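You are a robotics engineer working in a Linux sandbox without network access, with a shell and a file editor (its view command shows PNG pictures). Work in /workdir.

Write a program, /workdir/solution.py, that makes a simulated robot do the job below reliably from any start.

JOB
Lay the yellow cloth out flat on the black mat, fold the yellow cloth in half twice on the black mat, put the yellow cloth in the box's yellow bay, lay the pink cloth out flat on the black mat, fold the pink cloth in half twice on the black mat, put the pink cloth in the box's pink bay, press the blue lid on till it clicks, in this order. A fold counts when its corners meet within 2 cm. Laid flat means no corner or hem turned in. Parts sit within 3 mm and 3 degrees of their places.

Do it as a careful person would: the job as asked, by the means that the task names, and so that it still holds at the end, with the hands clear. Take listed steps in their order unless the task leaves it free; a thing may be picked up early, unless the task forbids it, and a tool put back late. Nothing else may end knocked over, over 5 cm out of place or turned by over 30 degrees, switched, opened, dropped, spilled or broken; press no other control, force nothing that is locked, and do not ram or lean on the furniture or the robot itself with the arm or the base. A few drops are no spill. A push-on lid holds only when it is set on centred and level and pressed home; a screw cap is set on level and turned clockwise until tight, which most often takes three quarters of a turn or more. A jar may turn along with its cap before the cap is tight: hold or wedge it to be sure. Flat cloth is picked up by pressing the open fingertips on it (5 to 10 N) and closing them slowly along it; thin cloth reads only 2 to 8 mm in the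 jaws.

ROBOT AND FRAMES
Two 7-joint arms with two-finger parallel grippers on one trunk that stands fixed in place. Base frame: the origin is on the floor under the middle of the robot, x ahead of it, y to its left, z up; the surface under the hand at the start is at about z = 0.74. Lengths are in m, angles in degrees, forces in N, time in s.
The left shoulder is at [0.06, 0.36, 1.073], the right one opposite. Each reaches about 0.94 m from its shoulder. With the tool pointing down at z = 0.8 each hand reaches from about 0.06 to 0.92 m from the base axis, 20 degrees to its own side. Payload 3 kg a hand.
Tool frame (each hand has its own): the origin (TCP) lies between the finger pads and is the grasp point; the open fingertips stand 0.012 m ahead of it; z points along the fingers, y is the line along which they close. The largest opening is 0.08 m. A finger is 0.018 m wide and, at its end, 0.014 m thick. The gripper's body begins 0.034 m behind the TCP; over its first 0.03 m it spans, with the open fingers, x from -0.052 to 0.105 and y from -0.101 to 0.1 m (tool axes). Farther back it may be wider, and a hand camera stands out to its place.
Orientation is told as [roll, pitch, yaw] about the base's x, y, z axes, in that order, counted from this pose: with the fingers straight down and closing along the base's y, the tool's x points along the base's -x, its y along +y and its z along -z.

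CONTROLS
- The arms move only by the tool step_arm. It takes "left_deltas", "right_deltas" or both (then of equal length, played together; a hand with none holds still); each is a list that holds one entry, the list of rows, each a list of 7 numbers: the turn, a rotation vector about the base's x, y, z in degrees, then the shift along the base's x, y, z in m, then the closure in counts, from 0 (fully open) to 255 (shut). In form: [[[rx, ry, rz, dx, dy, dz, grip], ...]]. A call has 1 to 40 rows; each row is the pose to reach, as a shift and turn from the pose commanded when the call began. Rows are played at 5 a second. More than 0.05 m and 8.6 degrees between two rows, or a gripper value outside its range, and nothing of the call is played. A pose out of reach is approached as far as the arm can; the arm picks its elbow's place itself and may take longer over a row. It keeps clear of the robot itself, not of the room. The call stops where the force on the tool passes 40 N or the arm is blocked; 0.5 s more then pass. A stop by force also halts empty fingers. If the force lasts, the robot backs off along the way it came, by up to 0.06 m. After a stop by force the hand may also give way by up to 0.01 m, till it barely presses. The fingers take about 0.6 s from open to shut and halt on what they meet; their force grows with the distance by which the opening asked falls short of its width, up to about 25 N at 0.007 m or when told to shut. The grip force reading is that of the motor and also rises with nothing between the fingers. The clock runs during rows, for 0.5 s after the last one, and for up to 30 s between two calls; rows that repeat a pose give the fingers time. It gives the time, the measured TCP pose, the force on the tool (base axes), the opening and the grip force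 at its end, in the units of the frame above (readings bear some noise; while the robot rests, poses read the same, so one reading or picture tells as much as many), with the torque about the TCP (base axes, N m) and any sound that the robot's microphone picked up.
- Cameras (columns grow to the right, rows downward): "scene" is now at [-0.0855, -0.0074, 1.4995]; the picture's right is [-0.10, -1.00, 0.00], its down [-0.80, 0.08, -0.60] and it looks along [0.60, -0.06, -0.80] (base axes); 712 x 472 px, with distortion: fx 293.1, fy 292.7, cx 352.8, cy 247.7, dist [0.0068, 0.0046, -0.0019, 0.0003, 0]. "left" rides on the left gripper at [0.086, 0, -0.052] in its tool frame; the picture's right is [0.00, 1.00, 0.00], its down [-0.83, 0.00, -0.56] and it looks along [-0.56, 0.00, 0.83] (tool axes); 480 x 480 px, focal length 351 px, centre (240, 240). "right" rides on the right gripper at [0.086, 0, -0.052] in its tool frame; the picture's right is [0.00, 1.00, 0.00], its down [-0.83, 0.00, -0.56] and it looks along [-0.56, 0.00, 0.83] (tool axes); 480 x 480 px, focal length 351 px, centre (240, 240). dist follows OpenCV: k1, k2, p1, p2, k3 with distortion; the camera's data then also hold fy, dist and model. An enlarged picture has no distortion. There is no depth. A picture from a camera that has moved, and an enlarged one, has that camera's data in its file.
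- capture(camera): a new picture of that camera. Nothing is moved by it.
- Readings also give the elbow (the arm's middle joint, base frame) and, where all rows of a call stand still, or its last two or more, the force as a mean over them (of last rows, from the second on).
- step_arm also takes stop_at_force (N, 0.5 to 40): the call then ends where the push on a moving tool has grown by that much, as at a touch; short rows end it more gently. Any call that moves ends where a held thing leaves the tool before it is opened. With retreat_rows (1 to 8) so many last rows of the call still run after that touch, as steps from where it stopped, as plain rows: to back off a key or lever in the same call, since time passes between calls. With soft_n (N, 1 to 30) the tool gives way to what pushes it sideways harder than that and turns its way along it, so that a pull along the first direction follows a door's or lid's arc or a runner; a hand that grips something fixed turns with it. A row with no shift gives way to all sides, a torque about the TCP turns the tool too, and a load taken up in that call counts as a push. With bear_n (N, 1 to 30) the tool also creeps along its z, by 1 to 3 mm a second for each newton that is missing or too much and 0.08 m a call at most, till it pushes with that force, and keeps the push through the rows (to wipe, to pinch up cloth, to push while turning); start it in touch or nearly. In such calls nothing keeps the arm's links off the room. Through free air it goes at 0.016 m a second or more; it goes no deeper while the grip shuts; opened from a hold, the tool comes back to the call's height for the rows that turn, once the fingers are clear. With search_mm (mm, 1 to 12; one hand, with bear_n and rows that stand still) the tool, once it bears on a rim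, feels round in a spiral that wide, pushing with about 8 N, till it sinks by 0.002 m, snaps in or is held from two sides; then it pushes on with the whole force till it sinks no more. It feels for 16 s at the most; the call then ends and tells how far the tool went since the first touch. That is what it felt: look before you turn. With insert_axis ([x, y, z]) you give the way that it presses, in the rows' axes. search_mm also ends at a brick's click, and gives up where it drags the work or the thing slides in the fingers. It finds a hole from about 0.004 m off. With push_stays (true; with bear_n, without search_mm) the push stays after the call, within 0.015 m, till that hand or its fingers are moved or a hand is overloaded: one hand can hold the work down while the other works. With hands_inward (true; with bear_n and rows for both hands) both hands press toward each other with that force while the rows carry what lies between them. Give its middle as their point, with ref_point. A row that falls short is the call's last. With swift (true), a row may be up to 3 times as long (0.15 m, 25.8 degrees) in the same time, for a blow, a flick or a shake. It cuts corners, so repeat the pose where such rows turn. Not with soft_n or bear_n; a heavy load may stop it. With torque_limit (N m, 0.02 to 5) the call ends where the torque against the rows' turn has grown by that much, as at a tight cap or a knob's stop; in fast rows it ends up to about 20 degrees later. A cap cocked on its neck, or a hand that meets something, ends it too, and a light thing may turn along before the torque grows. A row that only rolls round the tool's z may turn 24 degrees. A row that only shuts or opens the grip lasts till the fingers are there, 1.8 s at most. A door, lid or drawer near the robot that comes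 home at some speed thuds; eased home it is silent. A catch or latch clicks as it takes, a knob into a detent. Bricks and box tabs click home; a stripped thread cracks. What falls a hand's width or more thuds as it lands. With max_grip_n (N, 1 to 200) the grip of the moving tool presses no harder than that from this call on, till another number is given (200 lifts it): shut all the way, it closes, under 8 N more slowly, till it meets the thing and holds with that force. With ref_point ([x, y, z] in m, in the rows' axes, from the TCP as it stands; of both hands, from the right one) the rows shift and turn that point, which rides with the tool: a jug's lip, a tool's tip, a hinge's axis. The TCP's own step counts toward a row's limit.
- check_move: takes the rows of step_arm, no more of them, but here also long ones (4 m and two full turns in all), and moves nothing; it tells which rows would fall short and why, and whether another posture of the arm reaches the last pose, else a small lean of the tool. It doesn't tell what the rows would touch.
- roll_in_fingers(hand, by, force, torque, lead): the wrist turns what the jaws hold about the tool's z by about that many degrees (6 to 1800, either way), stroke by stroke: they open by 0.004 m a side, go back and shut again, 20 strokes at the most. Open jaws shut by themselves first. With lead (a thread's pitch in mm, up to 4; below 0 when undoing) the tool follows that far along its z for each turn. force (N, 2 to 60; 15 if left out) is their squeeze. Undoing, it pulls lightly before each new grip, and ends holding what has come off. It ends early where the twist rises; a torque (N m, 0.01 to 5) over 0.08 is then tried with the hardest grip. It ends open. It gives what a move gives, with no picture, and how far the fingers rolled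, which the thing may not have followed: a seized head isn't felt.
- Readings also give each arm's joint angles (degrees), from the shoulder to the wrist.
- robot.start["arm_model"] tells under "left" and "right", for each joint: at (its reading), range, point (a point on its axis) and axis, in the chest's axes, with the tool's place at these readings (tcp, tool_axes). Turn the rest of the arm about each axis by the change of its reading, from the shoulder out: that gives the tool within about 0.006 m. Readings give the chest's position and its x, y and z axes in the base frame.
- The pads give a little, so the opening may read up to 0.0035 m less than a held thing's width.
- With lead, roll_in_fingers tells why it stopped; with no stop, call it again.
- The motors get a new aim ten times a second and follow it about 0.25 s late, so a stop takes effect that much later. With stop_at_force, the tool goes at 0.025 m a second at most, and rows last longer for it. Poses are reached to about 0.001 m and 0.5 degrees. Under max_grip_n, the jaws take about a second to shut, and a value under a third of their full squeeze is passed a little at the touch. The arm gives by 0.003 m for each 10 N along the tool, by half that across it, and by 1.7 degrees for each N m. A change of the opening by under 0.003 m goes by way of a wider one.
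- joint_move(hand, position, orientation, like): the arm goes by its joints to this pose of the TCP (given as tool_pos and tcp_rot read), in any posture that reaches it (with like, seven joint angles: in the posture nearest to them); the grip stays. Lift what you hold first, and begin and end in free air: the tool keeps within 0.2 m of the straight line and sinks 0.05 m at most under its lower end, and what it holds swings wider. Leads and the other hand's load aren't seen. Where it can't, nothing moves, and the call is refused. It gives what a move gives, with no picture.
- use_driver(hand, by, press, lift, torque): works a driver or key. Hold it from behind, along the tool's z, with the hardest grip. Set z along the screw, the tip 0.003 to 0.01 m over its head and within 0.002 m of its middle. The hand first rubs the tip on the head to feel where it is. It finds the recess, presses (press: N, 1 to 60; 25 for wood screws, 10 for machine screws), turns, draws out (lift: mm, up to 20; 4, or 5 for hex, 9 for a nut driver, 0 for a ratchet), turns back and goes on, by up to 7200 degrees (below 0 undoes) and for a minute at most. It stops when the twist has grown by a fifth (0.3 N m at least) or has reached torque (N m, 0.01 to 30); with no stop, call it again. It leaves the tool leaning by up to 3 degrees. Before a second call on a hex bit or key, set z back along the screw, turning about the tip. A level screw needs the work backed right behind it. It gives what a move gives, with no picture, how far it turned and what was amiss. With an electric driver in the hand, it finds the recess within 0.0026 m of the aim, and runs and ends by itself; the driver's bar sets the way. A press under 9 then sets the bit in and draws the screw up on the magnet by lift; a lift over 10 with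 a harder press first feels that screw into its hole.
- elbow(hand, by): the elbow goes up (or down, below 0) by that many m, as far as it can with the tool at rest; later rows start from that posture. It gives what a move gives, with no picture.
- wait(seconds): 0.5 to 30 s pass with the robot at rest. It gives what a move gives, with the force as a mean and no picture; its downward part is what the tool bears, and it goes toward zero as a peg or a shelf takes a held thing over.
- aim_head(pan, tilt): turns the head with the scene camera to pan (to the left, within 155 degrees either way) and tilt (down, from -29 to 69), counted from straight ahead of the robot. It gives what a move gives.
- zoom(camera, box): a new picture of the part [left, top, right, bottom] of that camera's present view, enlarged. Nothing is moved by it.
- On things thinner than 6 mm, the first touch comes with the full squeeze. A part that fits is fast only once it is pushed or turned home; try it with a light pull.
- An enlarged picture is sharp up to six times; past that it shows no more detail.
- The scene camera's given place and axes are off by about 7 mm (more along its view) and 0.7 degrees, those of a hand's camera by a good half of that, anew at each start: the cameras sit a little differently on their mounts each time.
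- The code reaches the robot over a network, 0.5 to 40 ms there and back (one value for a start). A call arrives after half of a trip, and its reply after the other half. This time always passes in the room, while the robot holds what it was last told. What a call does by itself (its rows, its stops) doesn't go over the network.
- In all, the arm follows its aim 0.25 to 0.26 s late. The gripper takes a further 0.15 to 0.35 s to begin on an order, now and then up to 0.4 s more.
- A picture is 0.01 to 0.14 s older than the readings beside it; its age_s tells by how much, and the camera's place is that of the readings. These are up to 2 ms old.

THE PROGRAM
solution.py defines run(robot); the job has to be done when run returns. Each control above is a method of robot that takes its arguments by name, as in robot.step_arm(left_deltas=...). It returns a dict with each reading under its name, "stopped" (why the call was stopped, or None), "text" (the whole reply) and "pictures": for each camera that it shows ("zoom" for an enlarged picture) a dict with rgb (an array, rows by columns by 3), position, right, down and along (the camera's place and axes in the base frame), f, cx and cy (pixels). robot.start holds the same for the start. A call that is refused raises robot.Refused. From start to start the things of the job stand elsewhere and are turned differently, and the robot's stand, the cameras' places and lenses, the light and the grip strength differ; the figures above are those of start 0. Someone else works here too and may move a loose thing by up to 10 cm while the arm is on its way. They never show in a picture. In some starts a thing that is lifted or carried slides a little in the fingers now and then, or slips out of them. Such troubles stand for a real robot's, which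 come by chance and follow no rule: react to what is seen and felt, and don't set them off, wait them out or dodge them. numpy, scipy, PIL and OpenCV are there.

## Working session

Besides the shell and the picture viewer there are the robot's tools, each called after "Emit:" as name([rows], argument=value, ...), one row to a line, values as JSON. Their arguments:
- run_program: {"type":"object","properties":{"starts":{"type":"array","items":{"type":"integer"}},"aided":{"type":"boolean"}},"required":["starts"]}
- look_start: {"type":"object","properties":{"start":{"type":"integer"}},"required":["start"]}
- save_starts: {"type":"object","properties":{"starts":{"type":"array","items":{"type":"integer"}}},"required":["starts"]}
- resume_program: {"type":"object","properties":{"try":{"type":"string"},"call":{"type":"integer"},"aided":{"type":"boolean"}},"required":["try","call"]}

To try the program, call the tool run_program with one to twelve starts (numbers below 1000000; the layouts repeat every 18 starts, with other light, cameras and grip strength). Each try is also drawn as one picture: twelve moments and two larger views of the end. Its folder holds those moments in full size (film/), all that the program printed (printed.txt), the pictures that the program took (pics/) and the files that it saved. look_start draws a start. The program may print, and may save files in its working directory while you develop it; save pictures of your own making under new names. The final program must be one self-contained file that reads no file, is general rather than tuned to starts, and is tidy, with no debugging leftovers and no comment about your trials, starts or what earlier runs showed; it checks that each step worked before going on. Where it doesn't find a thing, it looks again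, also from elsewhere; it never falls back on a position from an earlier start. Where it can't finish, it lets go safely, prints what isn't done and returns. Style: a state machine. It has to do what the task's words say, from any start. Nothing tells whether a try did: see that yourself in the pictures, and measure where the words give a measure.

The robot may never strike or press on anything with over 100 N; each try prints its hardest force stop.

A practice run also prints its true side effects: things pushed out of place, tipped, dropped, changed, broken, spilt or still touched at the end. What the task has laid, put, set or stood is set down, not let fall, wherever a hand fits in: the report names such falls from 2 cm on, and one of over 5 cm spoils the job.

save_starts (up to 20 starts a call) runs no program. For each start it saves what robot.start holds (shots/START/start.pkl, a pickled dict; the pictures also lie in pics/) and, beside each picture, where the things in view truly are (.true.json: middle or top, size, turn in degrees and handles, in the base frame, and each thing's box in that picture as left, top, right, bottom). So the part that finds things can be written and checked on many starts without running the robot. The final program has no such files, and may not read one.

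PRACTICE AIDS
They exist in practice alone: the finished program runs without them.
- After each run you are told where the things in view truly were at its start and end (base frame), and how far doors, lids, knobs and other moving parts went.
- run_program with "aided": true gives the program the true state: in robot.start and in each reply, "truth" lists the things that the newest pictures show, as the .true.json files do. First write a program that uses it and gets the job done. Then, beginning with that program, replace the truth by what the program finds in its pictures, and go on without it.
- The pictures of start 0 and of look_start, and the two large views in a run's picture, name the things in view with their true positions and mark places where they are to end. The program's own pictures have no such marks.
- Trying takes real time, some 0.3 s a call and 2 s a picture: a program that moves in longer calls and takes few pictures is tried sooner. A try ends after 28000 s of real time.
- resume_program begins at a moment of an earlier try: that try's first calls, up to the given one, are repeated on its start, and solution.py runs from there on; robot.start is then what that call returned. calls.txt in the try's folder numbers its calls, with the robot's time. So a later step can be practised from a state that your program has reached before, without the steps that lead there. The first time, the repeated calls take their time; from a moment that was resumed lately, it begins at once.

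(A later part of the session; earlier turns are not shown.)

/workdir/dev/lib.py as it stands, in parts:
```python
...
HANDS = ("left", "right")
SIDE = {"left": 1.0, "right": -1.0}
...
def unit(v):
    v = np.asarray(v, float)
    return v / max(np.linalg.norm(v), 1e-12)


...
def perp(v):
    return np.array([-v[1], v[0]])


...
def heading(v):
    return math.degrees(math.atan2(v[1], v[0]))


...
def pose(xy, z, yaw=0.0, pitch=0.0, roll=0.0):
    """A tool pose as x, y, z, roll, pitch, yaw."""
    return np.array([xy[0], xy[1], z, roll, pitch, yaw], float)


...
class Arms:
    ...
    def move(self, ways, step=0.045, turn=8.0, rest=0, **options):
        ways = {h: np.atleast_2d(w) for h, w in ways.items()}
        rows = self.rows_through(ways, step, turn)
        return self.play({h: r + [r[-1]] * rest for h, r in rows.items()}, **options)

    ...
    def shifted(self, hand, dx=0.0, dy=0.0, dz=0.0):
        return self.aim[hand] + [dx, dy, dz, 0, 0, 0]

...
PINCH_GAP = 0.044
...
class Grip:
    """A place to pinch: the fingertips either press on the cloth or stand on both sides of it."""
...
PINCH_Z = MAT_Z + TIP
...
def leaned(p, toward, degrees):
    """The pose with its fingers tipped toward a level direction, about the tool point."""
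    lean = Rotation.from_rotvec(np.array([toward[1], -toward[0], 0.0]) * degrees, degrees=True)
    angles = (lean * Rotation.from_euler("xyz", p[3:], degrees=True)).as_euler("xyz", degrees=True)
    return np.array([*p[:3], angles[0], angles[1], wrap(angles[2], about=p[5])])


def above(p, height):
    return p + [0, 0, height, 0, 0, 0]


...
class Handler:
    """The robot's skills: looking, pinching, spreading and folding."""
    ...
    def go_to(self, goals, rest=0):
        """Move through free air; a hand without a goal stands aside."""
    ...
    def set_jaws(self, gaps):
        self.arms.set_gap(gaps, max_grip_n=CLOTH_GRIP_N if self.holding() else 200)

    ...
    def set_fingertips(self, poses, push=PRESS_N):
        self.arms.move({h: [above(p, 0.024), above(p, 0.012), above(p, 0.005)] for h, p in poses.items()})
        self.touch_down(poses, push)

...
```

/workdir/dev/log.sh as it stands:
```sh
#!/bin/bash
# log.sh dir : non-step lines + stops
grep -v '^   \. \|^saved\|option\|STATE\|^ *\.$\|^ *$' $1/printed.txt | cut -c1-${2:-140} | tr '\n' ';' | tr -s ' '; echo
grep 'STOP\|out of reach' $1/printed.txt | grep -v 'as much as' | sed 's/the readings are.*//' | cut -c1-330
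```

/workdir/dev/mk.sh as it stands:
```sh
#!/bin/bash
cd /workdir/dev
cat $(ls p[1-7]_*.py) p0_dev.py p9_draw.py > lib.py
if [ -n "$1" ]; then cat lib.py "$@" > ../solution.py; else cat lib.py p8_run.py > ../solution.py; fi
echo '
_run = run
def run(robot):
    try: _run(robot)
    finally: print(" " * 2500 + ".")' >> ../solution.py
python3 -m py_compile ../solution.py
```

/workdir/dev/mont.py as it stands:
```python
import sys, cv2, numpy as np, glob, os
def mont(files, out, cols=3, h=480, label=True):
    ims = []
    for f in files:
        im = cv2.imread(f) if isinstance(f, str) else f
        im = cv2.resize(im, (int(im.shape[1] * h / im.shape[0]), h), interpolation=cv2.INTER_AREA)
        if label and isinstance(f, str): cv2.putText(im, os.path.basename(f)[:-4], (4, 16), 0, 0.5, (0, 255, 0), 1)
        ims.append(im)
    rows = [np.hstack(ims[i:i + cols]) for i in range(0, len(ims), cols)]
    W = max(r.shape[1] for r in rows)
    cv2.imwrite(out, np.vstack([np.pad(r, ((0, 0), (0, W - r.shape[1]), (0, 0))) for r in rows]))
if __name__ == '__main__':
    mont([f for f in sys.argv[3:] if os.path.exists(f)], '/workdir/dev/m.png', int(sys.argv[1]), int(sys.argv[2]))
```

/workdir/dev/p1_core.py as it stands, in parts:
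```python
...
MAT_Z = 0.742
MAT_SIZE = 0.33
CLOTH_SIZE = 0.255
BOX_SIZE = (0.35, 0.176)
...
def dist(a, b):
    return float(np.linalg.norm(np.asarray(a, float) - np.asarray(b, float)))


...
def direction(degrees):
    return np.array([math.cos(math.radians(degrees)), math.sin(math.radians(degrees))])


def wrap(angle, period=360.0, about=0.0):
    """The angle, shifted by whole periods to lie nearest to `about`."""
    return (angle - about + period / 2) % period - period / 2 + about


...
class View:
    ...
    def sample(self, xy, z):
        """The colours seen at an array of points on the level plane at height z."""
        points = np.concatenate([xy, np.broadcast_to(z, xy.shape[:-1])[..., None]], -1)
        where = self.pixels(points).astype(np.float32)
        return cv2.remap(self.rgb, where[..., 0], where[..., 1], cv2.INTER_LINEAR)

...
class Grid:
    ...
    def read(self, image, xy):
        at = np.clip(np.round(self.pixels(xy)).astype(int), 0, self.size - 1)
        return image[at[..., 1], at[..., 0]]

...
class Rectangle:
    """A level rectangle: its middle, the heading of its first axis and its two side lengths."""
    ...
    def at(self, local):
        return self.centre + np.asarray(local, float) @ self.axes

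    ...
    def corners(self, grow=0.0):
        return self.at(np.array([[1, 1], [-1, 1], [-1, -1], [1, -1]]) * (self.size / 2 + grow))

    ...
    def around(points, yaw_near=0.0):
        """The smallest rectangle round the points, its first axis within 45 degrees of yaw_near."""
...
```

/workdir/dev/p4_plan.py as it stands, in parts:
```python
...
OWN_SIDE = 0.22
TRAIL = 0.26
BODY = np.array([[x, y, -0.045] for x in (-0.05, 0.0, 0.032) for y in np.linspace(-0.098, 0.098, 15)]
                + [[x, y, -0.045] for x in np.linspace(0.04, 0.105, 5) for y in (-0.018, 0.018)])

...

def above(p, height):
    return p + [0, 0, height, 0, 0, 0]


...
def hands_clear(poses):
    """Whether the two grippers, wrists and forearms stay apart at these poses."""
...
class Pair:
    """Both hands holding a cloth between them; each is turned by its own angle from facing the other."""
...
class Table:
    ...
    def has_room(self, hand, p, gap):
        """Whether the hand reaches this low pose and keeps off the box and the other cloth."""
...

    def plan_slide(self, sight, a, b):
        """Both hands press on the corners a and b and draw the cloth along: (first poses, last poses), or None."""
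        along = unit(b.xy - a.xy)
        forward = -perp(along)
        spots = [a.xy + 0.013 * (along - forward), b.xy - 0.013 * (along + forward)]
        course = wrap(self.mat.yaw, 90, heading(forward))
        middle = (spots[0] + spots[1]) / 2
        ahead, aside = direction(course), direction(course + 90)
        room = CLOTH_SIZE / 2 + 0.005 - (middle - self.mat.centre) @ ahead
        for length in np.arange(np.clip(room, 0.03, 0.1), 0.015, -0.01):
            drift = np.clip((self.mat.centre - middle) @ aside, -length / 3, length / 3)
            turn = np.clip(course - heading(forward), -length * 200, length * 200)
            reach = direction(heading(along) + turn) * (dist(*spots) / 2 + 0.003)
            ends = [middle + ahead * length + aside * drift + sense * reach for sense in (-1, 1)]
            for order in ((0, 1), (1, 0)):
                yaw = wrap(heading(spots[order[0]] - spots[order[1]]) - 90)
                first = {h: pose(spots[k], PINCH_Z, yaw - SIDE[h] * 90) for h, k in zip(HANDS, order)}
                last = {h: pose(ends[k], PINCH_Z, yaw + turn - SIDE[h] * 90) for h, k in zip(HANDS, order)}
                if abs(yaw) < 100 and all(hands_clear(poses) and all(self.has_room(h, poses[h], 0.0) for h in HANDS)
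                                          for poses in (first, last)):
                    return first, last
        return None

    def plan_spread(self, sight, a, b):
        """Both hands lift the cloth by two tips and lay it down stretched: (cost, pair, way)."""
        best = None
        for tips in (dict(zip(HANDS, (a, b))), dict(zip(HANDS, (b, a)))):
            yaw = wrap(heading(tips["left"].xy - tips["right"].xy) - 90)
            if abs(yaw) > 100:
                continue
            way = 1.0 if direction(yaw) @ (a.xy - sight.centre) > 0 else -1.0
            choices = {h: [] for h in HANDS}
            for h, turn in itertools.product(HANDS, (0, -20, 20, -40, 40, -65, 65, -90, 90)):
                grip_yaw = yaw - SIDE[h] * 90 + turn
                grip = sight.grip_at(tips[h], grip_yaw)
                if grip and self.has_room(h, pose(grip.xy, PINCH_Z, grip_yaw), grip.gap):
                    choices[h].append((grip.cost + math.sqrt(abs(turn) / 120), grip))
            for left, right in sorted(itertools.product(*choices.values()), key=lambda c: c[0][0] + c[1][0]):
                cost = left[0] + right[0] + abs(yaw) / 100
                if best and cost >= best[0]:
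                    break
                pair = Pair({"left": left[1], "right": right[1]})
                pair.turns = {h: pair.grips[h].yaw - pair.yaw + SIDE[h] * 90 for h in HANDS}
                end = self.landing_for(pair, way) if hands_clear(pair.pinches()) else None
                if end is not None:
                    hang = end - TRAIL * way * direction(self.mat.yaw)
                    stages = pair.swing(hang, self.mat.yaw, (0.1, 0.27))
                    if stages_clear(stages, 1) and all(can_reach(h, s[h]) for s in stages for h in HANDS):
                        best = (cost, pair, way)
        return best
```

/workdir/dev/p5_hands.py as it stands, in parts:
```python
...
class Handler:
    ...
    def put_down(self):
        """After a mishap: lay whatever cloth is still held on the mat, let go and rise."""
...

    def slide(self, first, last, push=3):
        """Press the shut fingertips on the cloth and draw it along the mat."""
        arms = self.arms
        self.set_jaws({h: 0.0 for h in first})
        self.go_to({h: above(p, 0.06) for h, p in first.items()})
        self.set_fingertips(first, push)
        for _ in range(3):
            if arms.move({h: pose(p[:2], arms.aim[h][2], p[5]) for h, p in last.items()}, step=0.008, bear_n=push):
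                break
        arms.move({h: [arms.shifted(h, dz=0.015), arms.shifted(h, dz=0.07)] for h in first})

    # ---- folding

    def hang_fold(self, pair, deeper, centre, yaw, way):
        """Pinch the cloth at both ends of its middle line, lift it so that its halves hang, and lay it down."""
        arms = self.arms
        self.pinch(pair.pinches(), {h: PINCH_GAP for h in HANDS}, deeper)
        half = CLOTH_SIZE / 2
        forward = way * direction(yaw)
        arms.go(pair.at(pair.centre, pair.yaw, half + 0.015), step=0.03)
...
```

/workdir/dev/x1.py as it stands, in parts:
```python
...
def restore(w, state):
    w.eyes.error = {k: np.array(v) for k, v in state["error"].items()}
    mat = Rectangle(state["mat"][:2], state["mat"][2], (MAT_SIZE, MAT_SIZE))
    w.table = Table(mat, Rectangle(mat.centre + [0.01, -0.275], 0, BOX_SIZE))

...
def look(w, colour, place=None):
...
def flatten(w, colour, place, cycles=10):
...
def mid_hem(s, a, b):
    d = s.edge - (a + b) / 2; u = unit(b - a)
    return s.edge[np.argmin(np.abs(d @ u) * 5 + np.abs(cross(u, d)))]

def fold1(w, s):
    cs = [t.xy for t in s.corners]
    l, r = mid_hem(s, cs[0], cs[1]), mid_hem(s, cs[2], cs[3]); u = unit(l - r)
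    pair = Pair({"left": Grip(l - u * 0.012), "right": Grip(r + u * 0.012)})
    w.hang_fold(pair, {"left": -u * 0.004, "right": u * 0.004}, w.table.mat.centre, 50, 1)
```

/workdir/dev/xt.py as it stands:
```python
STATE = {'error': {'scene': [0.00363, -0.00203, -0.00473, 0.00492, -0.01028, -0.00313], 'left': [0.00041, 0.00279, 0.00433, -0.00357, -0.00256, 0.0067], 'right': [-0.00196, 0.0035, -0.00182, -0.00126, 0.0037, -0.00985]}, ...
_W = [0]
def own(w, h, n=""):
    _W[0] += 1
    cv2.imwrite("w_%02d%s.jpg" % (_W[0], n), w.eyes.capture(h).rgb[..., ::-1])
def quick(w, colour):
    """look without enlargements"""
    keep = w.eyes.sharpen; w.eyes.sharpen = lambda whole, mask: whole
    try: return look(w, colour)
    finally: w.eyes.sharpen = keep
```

```bash
cd /workdir/dev; cat > e23.py <<'E'
def run(robot):
    w = Handler(robot); restore(w, STATE); arms = w.arms
    s = flatten(w, "pink", None); way = 1
    for push, inset, lean in ((4, 0.02, 15), (4, 0.02, 0), (3, 0.02, 15), (3, 0.02, 0), (6, 0.02, 15), (6, 0.02, 0), (2, 0.02, 0), (2, 0.02, 0), (4, 0.02, 8), (4, 0.013, 0)):
        cs = [t.xy for t in s.corners]
        a, b = (cs[0], cs[3]) if way > 0 else (cs[1], cs[2])
        line = unit(a - b); f = -way * perp(line); d = 0.05
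        spots = {"left": a - line * 0.016 - f * inset, "right": b + line * 0.016 - f * inset}
        poses = {h: leaned(pose(spots[h], PINCH_Z + 0.014 * math.sin(math.radians(lean)), heading(line) - 90 - SIDE[h] * 90), -f, lean) for h in HANDS}
        w.set_jaws({h: 0.0 for h in HANDS}); w.go_to({h: above(p, 0.06) for h, p in poses.items()})
        w.set_fingertips(poses, push)
        ok = arms.move({h: arms.shifted(h, *(f * d + SIDE[h] * line * 0.002)) for h in HANDS}, step=0.008, bear_n=push)
        went = [round(float((arms.aim[h][:2] - spots[h]) @ f) * 1000) for h in HANDS]
        arms.move({h: [arms.shifted(h, dz=0.015), arms.shifted(h, dz=0.06)] for h in HANDS})
        s = quick(w, "pink"); cs = [t.xy for t in s.corners]
        a2, b2 = (cs[0], cs[3]) if way > 0 else (cs[1], cs[2])
        print("SLIDE", way, push, inset, lean, ok, "hands", went, "cloth", round((a2 - a) @ f * 1000), round((b2 - b) @ f * 1000))
        way = -way
E
./mk.sh x1.py xt.py e23.py
```

```text
(no output)
```

Emit:
resume_program(try="024_start1", call=121)

```text
start 1: the program ran to its end; ended at 414 s after 214 calls; force stops 1, the hardest at 40 N; side effects: none; picture: runs/029_start1/film.png
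truly, at the start (base frame, m): yellow cloth middle [0.449, 0.402, 0.761]; black mat top [0.545, 0.07, 0.742], turned -90.0 degrees; box's yellow bay top [0.467, -0.205, 0.744], turned -90.0 degrees; pink cloth middle [0.72, 0.404, 0.755]; box's pink bay top [0.642, -0.205, 0.744], turned -90.0 degrees; blue lid middle [0.555, -0.412, 0.757], turned -93.0 degrees; grey wipe box middle [0.555, -0.205, 0.76], turned -90.0 degrees; folded work t-shirt middle [0.575, 0.728, 0.769], turned -89.0 degrees; folded work t-shirt middle [0.571, 0.718, 0.749], turned -91.0 degrees
truly, at the end (base frame, m): yellow cloth middle [0.449, 0.402, 0.761]; black mat top [0.545, 0.07, 0.742], turned -90.0 degrees; box's yellow bay top [0.467, -0.205, 0.744], turned -90.0 degrees; pink cloth middle [0.508, 0.076, 0.744]; box's pink bay top [0.642, -0.205, 0.744], turned -90.0 degrees; blue lid middle [0.555, -0.412, 0.757], turned -93.0 degrees; grey wipe box middle [0.555, -0.205, 0.76], turned -90.0 degrees
                                                                                                                                                                                                                                                                                                                                                                                                                                                                                                                                                                                                                                                                                                                                                                                                                                                                                                                                                                                                                                                                                                                                                                                                                                                                                                                                                                                                                                       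                                                                                                                                                                                                                                                                                                                                                                                                                                                                                                                                                                                                                                                                                                                                                                                                                                                                                                                                                                                                                                                                                                                                                           .
```

```bash
cd /workdir/dev; grep 'SLIDE\|area\|STOP\|CYCLE\|FLAT' ../runs/029_start1/printed.txt | cut -c1-120
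```

```text
   area 0.0484 [0.226 0.254] 12 fill 0.844 [4, 41, 11, 3] [0.96, 0.01, 0.5, 0.96] t 162
CYCLE 0 slide
   . t=174.1 r17 L [0.621, 0.199, 0.756] [0, 0, -80] F[1, 0, 1] w0.0003 g32 R [0.663, -0.019, 0.756] [0, 0, 100] F[-1, 0
   area 0.0525 [0.243 0.256] 11 fill 0.845 [4, 53, 27, 2] [0.96, 0.22, 0.63, 0.95] t 180
CYCLE 1 slide
   area 0.0565 [0.253 0.256] 8 fill 0.872 [3, 41, 24, 2] [0.95, 0.86, 0.12, 0.97] t 195
CYCLE 2 slide
   area 0.0597 [0.255 0.256] 6 fill 0.912 [3, 28, 11, 1] [0.95, 0.94, 0.36, 0.94] t 210
CYCLE 3 spread
   . t=230.6 r91 L [0.403, 0.191, 1.023] [0, 0, -89] F[1, -1, -1] w0.0103 g18 R [0.405, -0.052, 1.021] [0, 0, 91] F[0, 3
   area 0.053 [0.215 0.257] 1 fill 0.958 [13, 12, 6, 4] [0.09, 0.96, 0.42, 0.15] t 239
CYCLE 4 slide
   area 0.0639 [0.259 0.255] 0 fill 0.966 [4, 6, 7, 4] [0.98, 0.96, 0.93, 0.97] t 257
CYCLE 5 slide
   area 0.0649 [0.258 0.257] -2 fill 0.981 [2, 6, 3, 2] [0.95, 0.96, 0.94, 0.97] t 272
FLAT 6
   area 0.065 [0.257 0.258] -2 fill 0.981 [3, 6, 4, 3] [0.74, 0.47, 0.55, 0.92] t 288
SLIDE 1 4 0.02 15 True hands [48, 47] cloth 47 43
   area 0.0657 [0.26  0.259] -2 fill 0.978 [3, 6, 3, 4] [0.4, 0.66, 0.79, 0.77] t 302
SLIDE -1 4 0.02 0 True hands [49, 48] cloth 48 46
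   area 0.0653 [0.258 0.259] -2 fill 0.98 [3, 8, 3, 3] [0.78, 0.47, 0.66, 0.94] t 315
SLIDE 1 3 0.02 15 True hands [47, 47] cloth 45 46
   area 0.066 [0.26  0.258] -1 fill 0.984 [3, 5, 4, 4] [0.27, 0.31, 0.77, 0.67] t 330
SLIDE -1 3 0.02 0 True hands [50, 48] cloth 43 40
   area 0.0653 [0.257 0.257] 0 fill 0.984 [4, 4, 3, 3] [0.72, 0.47, 0.85, 0.89] t 343
SLIDE 1 6 0.02 15 True hands [48, 45] cloth 38 44
   area 0.0663 [0.26  0.259] 0 fill 0.986 [3, 5, 3, 3] [0.52, 0.67, 0.73, 0.83] t 356
SLIDE -1 6 0.02 0 True hands [49, 45] cloth 46 48
   area 0.066 [0.259 0.258] 2 fill 0.987 [3, 4, 4, 3] [0.43, 0.53, 0.62, 0.66] t 370
SLIDE 1 2 0.02 0 True hands [48, 47] cloth 11 18
   area 0.0661 [0.26  0.258] 2 fill 0.984 [4, 4, 4, 3] [0.45, 0.65, 0.7, 0.72] t 387
SLIDE -1 2 0.02 0 True hands [50, 49] cloth 41 43
   area 0.0663 [0.26  0.258] 2 fill 0.987 [3, 5, 4, 3] [0.49, 0.76, 0.75, 0.78] t 400
SLIDE 1 4 0.02 8 True hands [48, 50] cloth 38 38
   area 0.0661 [0.259 0.259] 2 fill 0.984 [3, 6, 3, 3] [0.5, 0.84, 0.76, 0.77] t 414
SLIDE -1 4 0.013 0 True hands [48, 49] cloth 46 47
```

```bash
cd /workdir/dev; python3 - <<'E'
s=open('p4_plan.py').read()
a=s.index("    def plan_slide(");b=s.index("    def plan_spread(")
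s=s[:a]+'''    def plan_slide(self, sight, a, b):
        """Both hands press on the corners a and b and draw the cloth along: (first poses, last poses), or None."""
        along = unit(b.xy - a.xy)
        forward = -perp(along)
        spots = [a.xy + 0.015 * along - 0.02 * forward, b.xy - 0.015 * along - 0.02 * forward]
        course = wrap(self.mat.yaw, 90, heading(forward))
        middle = (spots[0] + spots[1]) / 2
        ahead, aside = direction(course), direction(course + 90)
        room = CLOTH_SIZE / 2 - 0.008 - (middle - self.mat.centre) @ ahead
        lengths = np.arange(np.clip(room, 0.03, 0.1), 0.015, -0.01)
        for lean, length in sorted(itertools.product((SLIDE_LEAN, 8, 0), lengths), key=lambda c: -c[0] - 400 * c[1]):
            drift = np.clip((self.mat.centre - middle) @ aside, -length / 3, length / 3)
            turn = np.clip(course - heading(forward), -length * 200, length * 200)
            reach = direction(heading(along) + turn) * (dist(*spots) / 2 + 0.003)
            ends = [middle + ahead * length + aside * drift + sense * reach for sense in (-1, 1)]
            for order in ((0, 1), (1, 0)):
                yaw = wrap(heading(spots[order[0]] - spots[order[1]]) - 90)
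                first, last = ({h: trailing(places[k], yaw + turned - SIDE[h] * 90, forward, lean)
                                for h, k in zip(HANDS, order)} for places, turned in ((spots, 0), (ends, turn)))
                if abs(yaw) < 100 and all(hands_clear(poses) and all(self.has_room(h, poses[h], 0.0) for h in HANDS)
                                          for poses in (first, last)):
                    return first, last
        return None

'''+s[b:]
s=s.replace('''def above(p, height):''','''def trailing(xy, yaw, forward, lean):
    """A pose on the mat whose fingers trail behind the hand, so that they slide forward without digging in."""
    return leaned(pose(xy, PINCH_Z + 0.014 * math.sin(math.radians(lean)), yaw), -forward, lean)


def above(p, height):''').replace("TRAIL = 0.26\n","TRAIL = 0.26\nSLIDE_LEAN = 15\n")
open('p4_plan.py','w').write(s)
s=open('p5_hands.py').read()
a=s.index("    def slide(");b=s.index("    # ---- folding")
s=s[:a]+'''    def slide(self, first, last, gap=0.0, push=4):
        """Press the fingertips on the cloth and draw it along."""
        arms = self.arms
        self.set_jaws({h: gap for h in first})
        self.go_to({h: above(p, 0.06) for h, p in first.items()})
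        self.set_fingertips(first, push)
        for _ in range(3):
            if arms.move({h: above(p, arms.aim[h][2] - p[2]) for h, p in last.items()}, step=0.008, bear_n=push):
                break
        arms.move({h: [arms.shifted(h, dz=0.015), arms.shifted(h, dz=0.07)] for h in first})

'''+s[b:]
open('p5_hands.py','w').write(s)
E
sed -i 's/^CLOTH_SIZE = 0.255$/CLOTH_SIZE = 0.258/' p1_core.py
cat >> xt.py <<'E'
def strip(w, s, name, half=(0.15, 0.085)):
    r = Rectangle.around(s.edge, -40)
    u, v = np.meshgrid(np.arange(-half[0], half[0], 0.0003), np.arange(-half[1], half[1], 0.0003))
    _W[0] += 1
    cv2.imwrite("s_%02d%s.jpg" % (_W[0], name), s.views[1].sample(r.at(np.stack([u, v], -1)), MAT_Z + 0.003)[..., ::-1])
E
cat > e24.py <<'E'
def middle_ends(s):
    r = Rectangle.around(s.edge, -40); cs = [min(s.tips, key=lambda t: dist(t.xy, c)).xy for c in r.corners()]
    return mid_hem(s, cs[0], cs[1]), mid_hem(s, cs[2], cs[3])

def notch(w, s, depth):
    spine, hem = middle_ends(s); u = unit(spine - hem)
    yaw = wrap(heading(u) - 90) + 90
    first = {"right": trailing(hem + u * 0.008, yaw, u, 12)}
    last = {"right": trailing(hem + u * (0.008 + depth), yaw, u, 12)}
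    w.slide(first, last, gap=PINCH_GAP)

def fold2(w, s):
    spine, hem = middle_ends(s); u = unit(spine - hem)
    pair = Pair({"left": Grip(spine - u * 0.012), "right": Grip(hem + u * 0.008)}, lean=15)
    print("span", pair.span, pair.yaw)
    w.hang_fold(pair, {"left": -u * 0.003, "right": u * 0.002}, w.table.mat.centre, 0, -1)

def run(robot):
    w = Handler(robot); restore(w, STATE); arms = w.arms
    s = flatten(w, "pink", None)
    fold1(w, s); s = look(w, "pink"); strip(w, s, "a")
    notch(w, s, 0.018); s = look(w, "pink"); strip(w, s, "b")
    try: fold2(w, s)
    except Mishap as e: print("MISHAP", e); w.put_down()
    s = look(w, "pink"); strip(w, s, "c", (0.1, 0.1))
E
./mk.sh x1.py xt.py e24.py
```

```text
(no output)
```

Emit:
resume_program(try="024_start1", call=121)

```text
start 1: the program ran to its end; ended at 346 s after 174 calls; force stops 0; side effects: none; picture: runs/030_start1/film.png
truly, at the start (base frame, m): yellow cloth middle [0.449, 0.402, 0.761]; black mat top [0.545, 0.07, 0.742], turned -90.0 degrees; box's yellow bay top [0.467, -0.205, 0.744], turned -90.0 degrees; pink cloth middle [0.72, 0.404, 0.755]; box's pink bay top [0.642, -0.205, 0.744], turned -90.0 degrees; blue lid middle [0.555, -0.412, 0.757], turned -93.0 degrees; grey wipe box middle [0.555, -0.205, 0.76], turned -90.0 degrees; folded work t-shirt middle [0.575, 0.728, 0.769], turned -89.0 degrees; folded work t-shirt middle [0.571, 0.718, 0.749], turned -91.0 degrees
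truly, at the end (base frame, m): yellow cloth middle [0.449, 0.402, 0.761]; black mat top [0.545, 0.07, 0.742], turned -90.0 degrees; box's yellow bay top [0.467, -0.205, 0.744], turned -90.0 degrees; pink cloth middle [0.537, 0.074, 0.751]; box's pink bay top [0.642, -0.205, 0.744], turned -90.0 degrees; blue lid middle [0.555, -0.412, 0.757], turned -93.0 degrees; grey wipe box middle [0.555, -0.205, 0.76], turned -90.0 degrees
                                                                                                                                                                                                                                                                                                                                                                                                                                                                                                                                                                                                                                                                                                                                                                                                                                                                                                                                                                                                                                                                                                                                                                                                                                                                                                                                                                                                                                                                                                                                                                                                                                                                                                                                                                                                                                                                                                                                                                                                                                            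                                                                                                                                                                                                                                                                                                                                                                                                                                                                                                                                                      .
```

```bash
cd /workdir/dev; ./log.sh ../runs/030_start1 100; python3 mont.py 2 560 ../runs/030_start1/s_*.jpg
```

```text
 area 0.0484 [0.226 0.254] 12 fill 0.843 [4, 41, 10, 3] [0.97, 0.02, 0.4, 0.95] t 162;CYCLE 0 slide; area 0.0561 [0.242 0.258] 4 fill 0.899 [2, 38, 12, 5] [0.97, 0.95, 0.63, 0.95] t 178; flaw stray 21.0 uneven 42.8 least 209.5 skew 27.0 off -19.2;CYCLE 1 slide; area 0.0606 [0.253 0.257] 1 fill 0.931 [1, 26, 7, 5] [0.95, 0.95, 0.24, 0.97] t 194; flaw stray 14.7 uneven 28.6 least 223.6 skew 17.0 off -3.7;CYCLE 2 slide; area 0.0625 [0.253 0.258] -2 fill 0.957 [1, 15, 4, 7] [0.97, 0.96, 0.36, 0.96] t 208; flaw stray 5.0 uneven 13.5 least 239.2 skew 13.7 off 19.2;CYCLE 3 spread;widths [0.0026, 0.0029];lifted [0.0026, 0.0029];span 0.2402; area 0.0534 [0.217 0.257] 0 fill 0.956 [2, 12, 4, 7] [0.53, 0.95, 0.32, 0.39] t 240; flaw stray 4.1 uneven 43.9 least 207.8 skew 11.2 off -19.7;CYCLE 4 slide; area 0.0631 [0.258 0.257] -1 fill 0.951 [2, 12, 4, 4] [0.97, 0.95, 0.69, 0.96] t 259; flaw stray 12.0 uneven 13.4 least 240.9 skew 7.8 off -24.1;CYCLE 5 slide; area 0.0651 [0.258 0.257] 0 fill 0.982 [3, 7, 2, 3] [0.95, 0.95, 0.83, 0.97] t 273; flaw stray 2.4 uneven 5.0 least 249.8 skew 4.1 off -18.0;FLAT 6;widths [0.0027, 0.0024];lifted [0.0027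, 0.0024]; area 0.0322 [0.258 0.128] -40 fill 0.977 [1, 2, 4, 3] [0.94, 0.9, 0.52, 0.66] t 302; area 0.0328 [0.258 0.129] -40 fill 0.986 [2, 2, 2, 3] [0.94, 0.94, 0.71, 0.59] t 315;span 0.10750464486120985 -40.11837646767921;widths [0.0035, 0.0046];lifted [0.0022, 0.0038]; area 0.0161 [0.139 0.132] 3 fill 0.878 [6, 22, 11, 12] [0.94, 0.27, 0.79, 0.58] t 346;
```

View /workdir/dev/m.png

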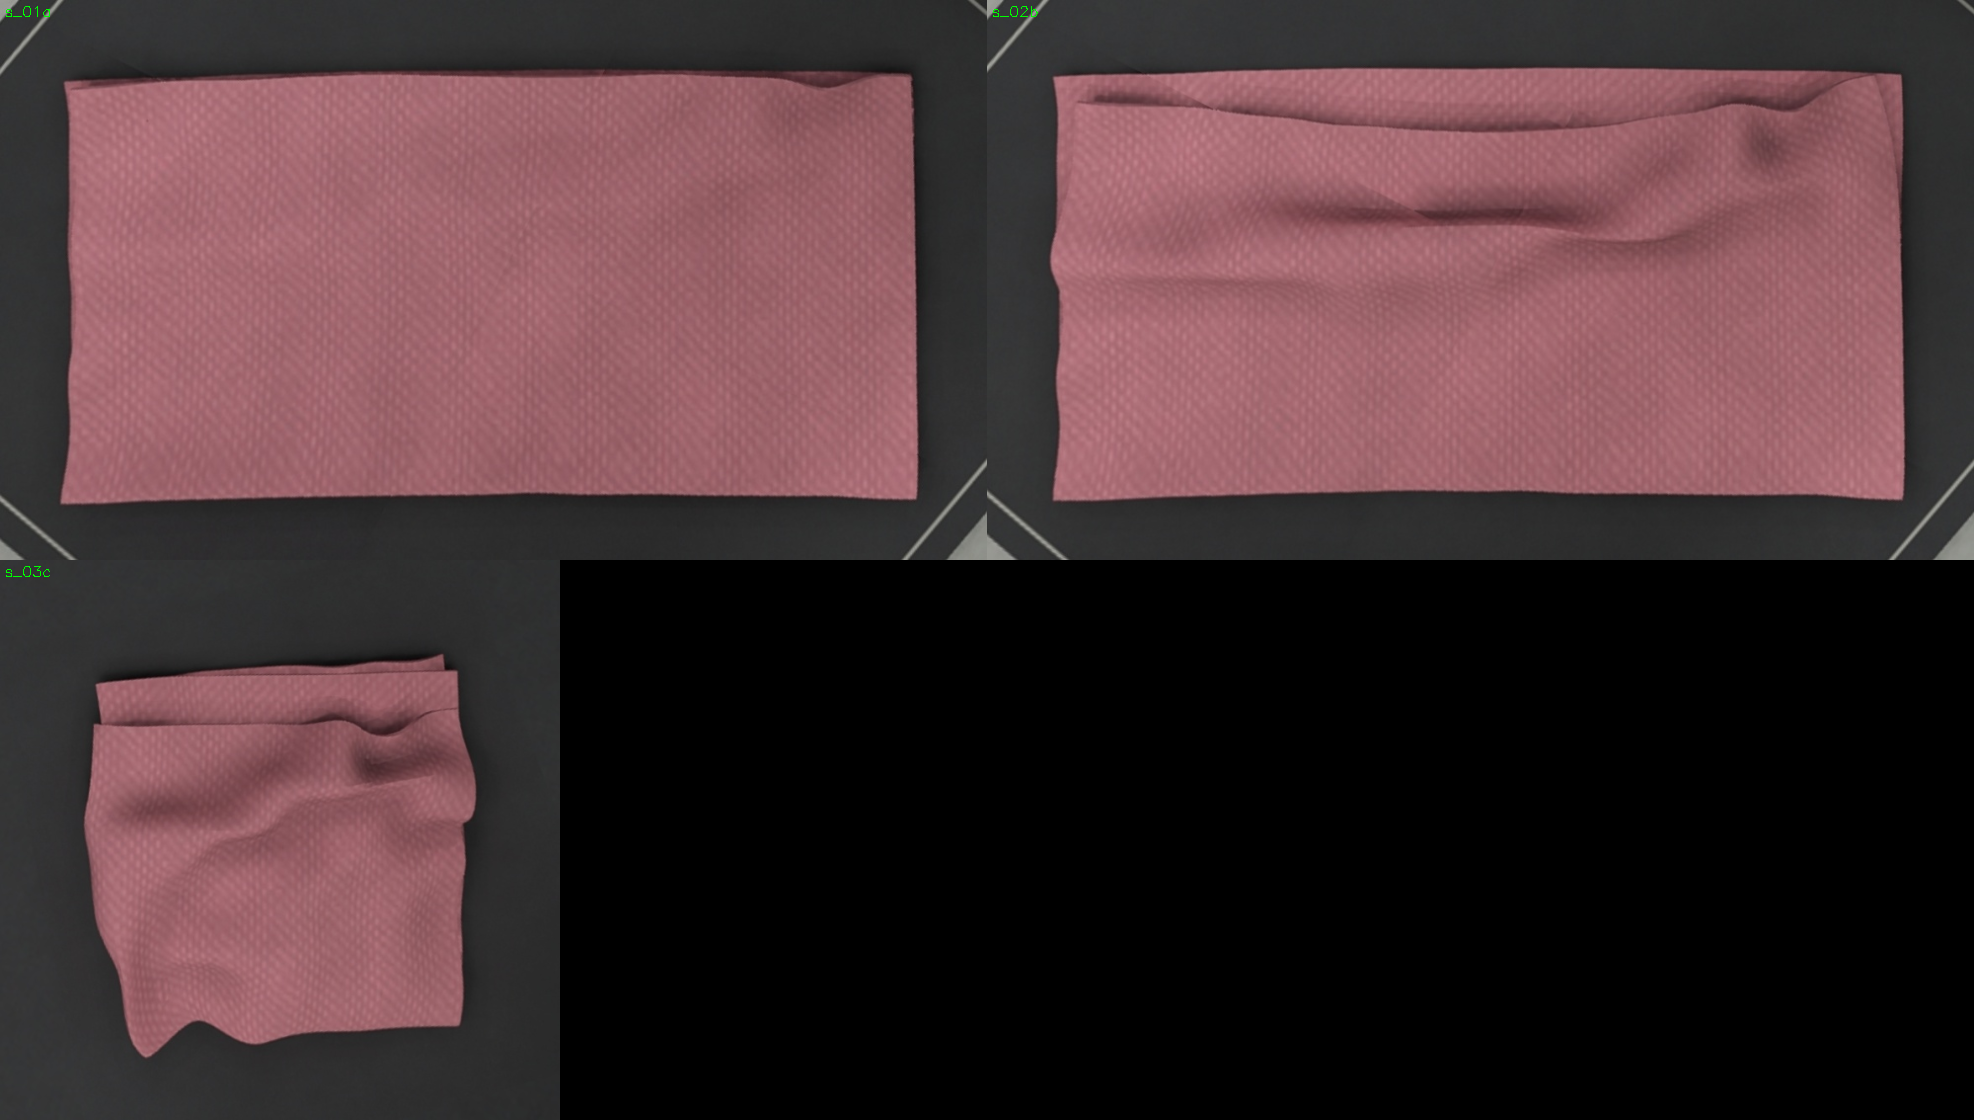

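```bash
cd /workdir/dev; grep -n "def scoop" -A32 old/xs.py | head -60; cat old/xt.py | tail -n +2; sed -n 1,30p old/e13.py
```

```text
2:def scoop(w, edges, outs, yaws, reach=0.022, clear=0.005, roll=1.0, push=6, steps=6):
3-    arms = w.arms; gap = reach + clear
4-    poses = {h: leaned(pose(edges[h] - outs[h] * (reach - clear) / 2, PINCH_Z + 0.001, yaws[h]), -outs[h], roll) for h in edges}
5-    for h in poses: arms.gap[h] = gap
6-    ways = {h: [p + [0, 0, 0.06, 0, 0, 0]] for h, p in poses.items()}
7-    for h in HANDS:
8-        if h not in poses: ways[h] = [w.parked(h)]
9-    arms.travel(ways, rest=0)
10-    arms.move({h: [p + [0, 0, dz, 0, 0, 0] for dz in (0.03, 0.014, 0.008)] for h, p in poses.items()})
11-    w.touch_down(poses, push)
12-    print("   moments", {h: round(float(np.array(arms.reply[h + "_moment"])[:2] @ perp(outs[h])), 3) for h in poses})
13-    gaps = np.linspace(gap, 0, steps + 1)[1:]
14-    start = {h: arms.aim[h].copy() for h in poses}
15-    for _ in range(3):
16-        left = [g for g in gaps if g < max(arms.width(h) for h in poses) - 0.002] or [0.0]
17-        if arms.play({h: [start[h] + [*(-outs[h] * (gap - g) / 2), 0, 0, 0, 0] for g in left] for h in poses}, {h: left for h in poses}, bear_n=push): break
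18-    print("   widths", [arms.width(h) for h in poses])
19-
20-def near_view(w, name, target, z=0.76, half=0.1):
21-    v = w.eyes.zoom_on(w.scene, with_height(Rectangle(target, 0, (2 * half, 2 * half)).corners(), z))
22-    cv2.imwrite("snap_%05d_%s.jpg" % (w.arms.reply["time_s"] * 10, name), v.rgb[..., ::-1])
23-
24-def edge_points(sight, a, b, margin):
25-    """Points of the outline between corner a and corner b, `margin` from each."""
26-    pts = outline(sight.footprint, sight.grid); u = unit(b - a); res = []
27-    for q in (a + u * margin, b - u * margin):
28-        d = pts - q
29-        res.append(pts[np.argmin(np.abs(d @ u) * 5 + np.abs(cross(u, d)))])
30-    return res
31-
32-def relay(w, sight, a, b, L=0.24, tilt=15, reach=0.022, margin=0.018):
33-    arms = w.arms; c = w.table.mat.centre
34-    a, b = sorted((a, b), key=lambda p: -p[1])
_W = [0]
def watch(w, cam, target, name="", half=0.08, top=0.08):
    key = (cam, tuple(w.arms.aim[cam].round(3)) if cam != "scene" else 0)
    whole = w.wholes[key] = w.wholes.get(key) or w.eyes.capture(cam)
    v = w.eyes.zoom_on(whole, np.array(target) + np.array(list(itertools.product((-half, half), (-half, half), (0, top)))))
    _W[0] += 1
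    cv2.imwrite("w_%02d%s.jpg" % (_W[0], name), v.rgb[::-1, ::-1, ::-1] if cam != "scene" else v.rgb[..., ::-1])

def mom(w, h, out):
    return round(float(np.array(w.arms.reply[h + "_moment"])[:2] @ perp(out)), 3), round(float(w.arms.force(h)[2]), 1), round(float(w.arms.measured(h)[2]), 4)

def truth(w, colour, cam="scene"):
    for t in w.robot.capture(camera=cam).get("truth", []):
        if t["name"] == colour + " cloth":
            c = np.array(t["corners"])
            print("   TRUE", c.tolist(), "top", t["top_z"], "d", [round(dist(a, b) * 1000) for a, b in itertools.combinations(c, 2)])
            return c
def grab(w, h, p, gap, shift, push=6, steps=6, lift=None, name=""):
    arms = w.arms
    arms.gap[h] = gap
    out = tool_axes(p)[:2, 1] * (np.sign(tool_axes(p)[:2, 1] @ -shift) or 1)
    arms.move({h: p + [0, 0, 0.06, 0, 0, 0]})
    arms.play({h: [p + [0, 0, dz, 0, 0, 0] for dz in (0.03, 0.016, 0.007)]})
    w.touch_down([h], push)
    print("  moment", mom(w, h, out))
    t = [*p[:2], MAT_Z]
    gaps = np.linspace(gap, 0, steps + 1)[1:]
    rows = [arms.shifted(h, *(shift * (gap - g) / 2)) for g in gaps]
    for part in (slice(0, steps // 2), slice(steps // 2, steps)):
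        for _ in range(3):
            ok = arms.play({h: rows[part]}, {h: list(gaps[part])}, bear_n=push)
            if ok: break
            print(arms.reply["stopped"])
        print("  width", arms.width(h), mom(w, h, out))
        if part.start == 0: watch(w, "right", t, name, half=0.05)
    here = arms.aim[h].copy()
    arms.move({h: arms.shifted(h, *(lift * 0.015), 0.05)}, step=0.02)
    print("  width", arms.width(h))
    watch(w, "right", t, name, half=0.05)
    arms.move({h: pose(p[:2] - lift * 0.01, PINCH_Z + 0.008, p[5])}, step=0.015)
    arms.set_gap({h: 0.04})
    arms.move({h: arms.shifted(h, dz=0.06)})
    watch(w, "right", t, name, half=0.05)

def run(robot):
    w = Work(robot); w.restore(STATE); w.wholes = {}; arms = w.arms
    s = w.look("yellow"); r = report(s)
```

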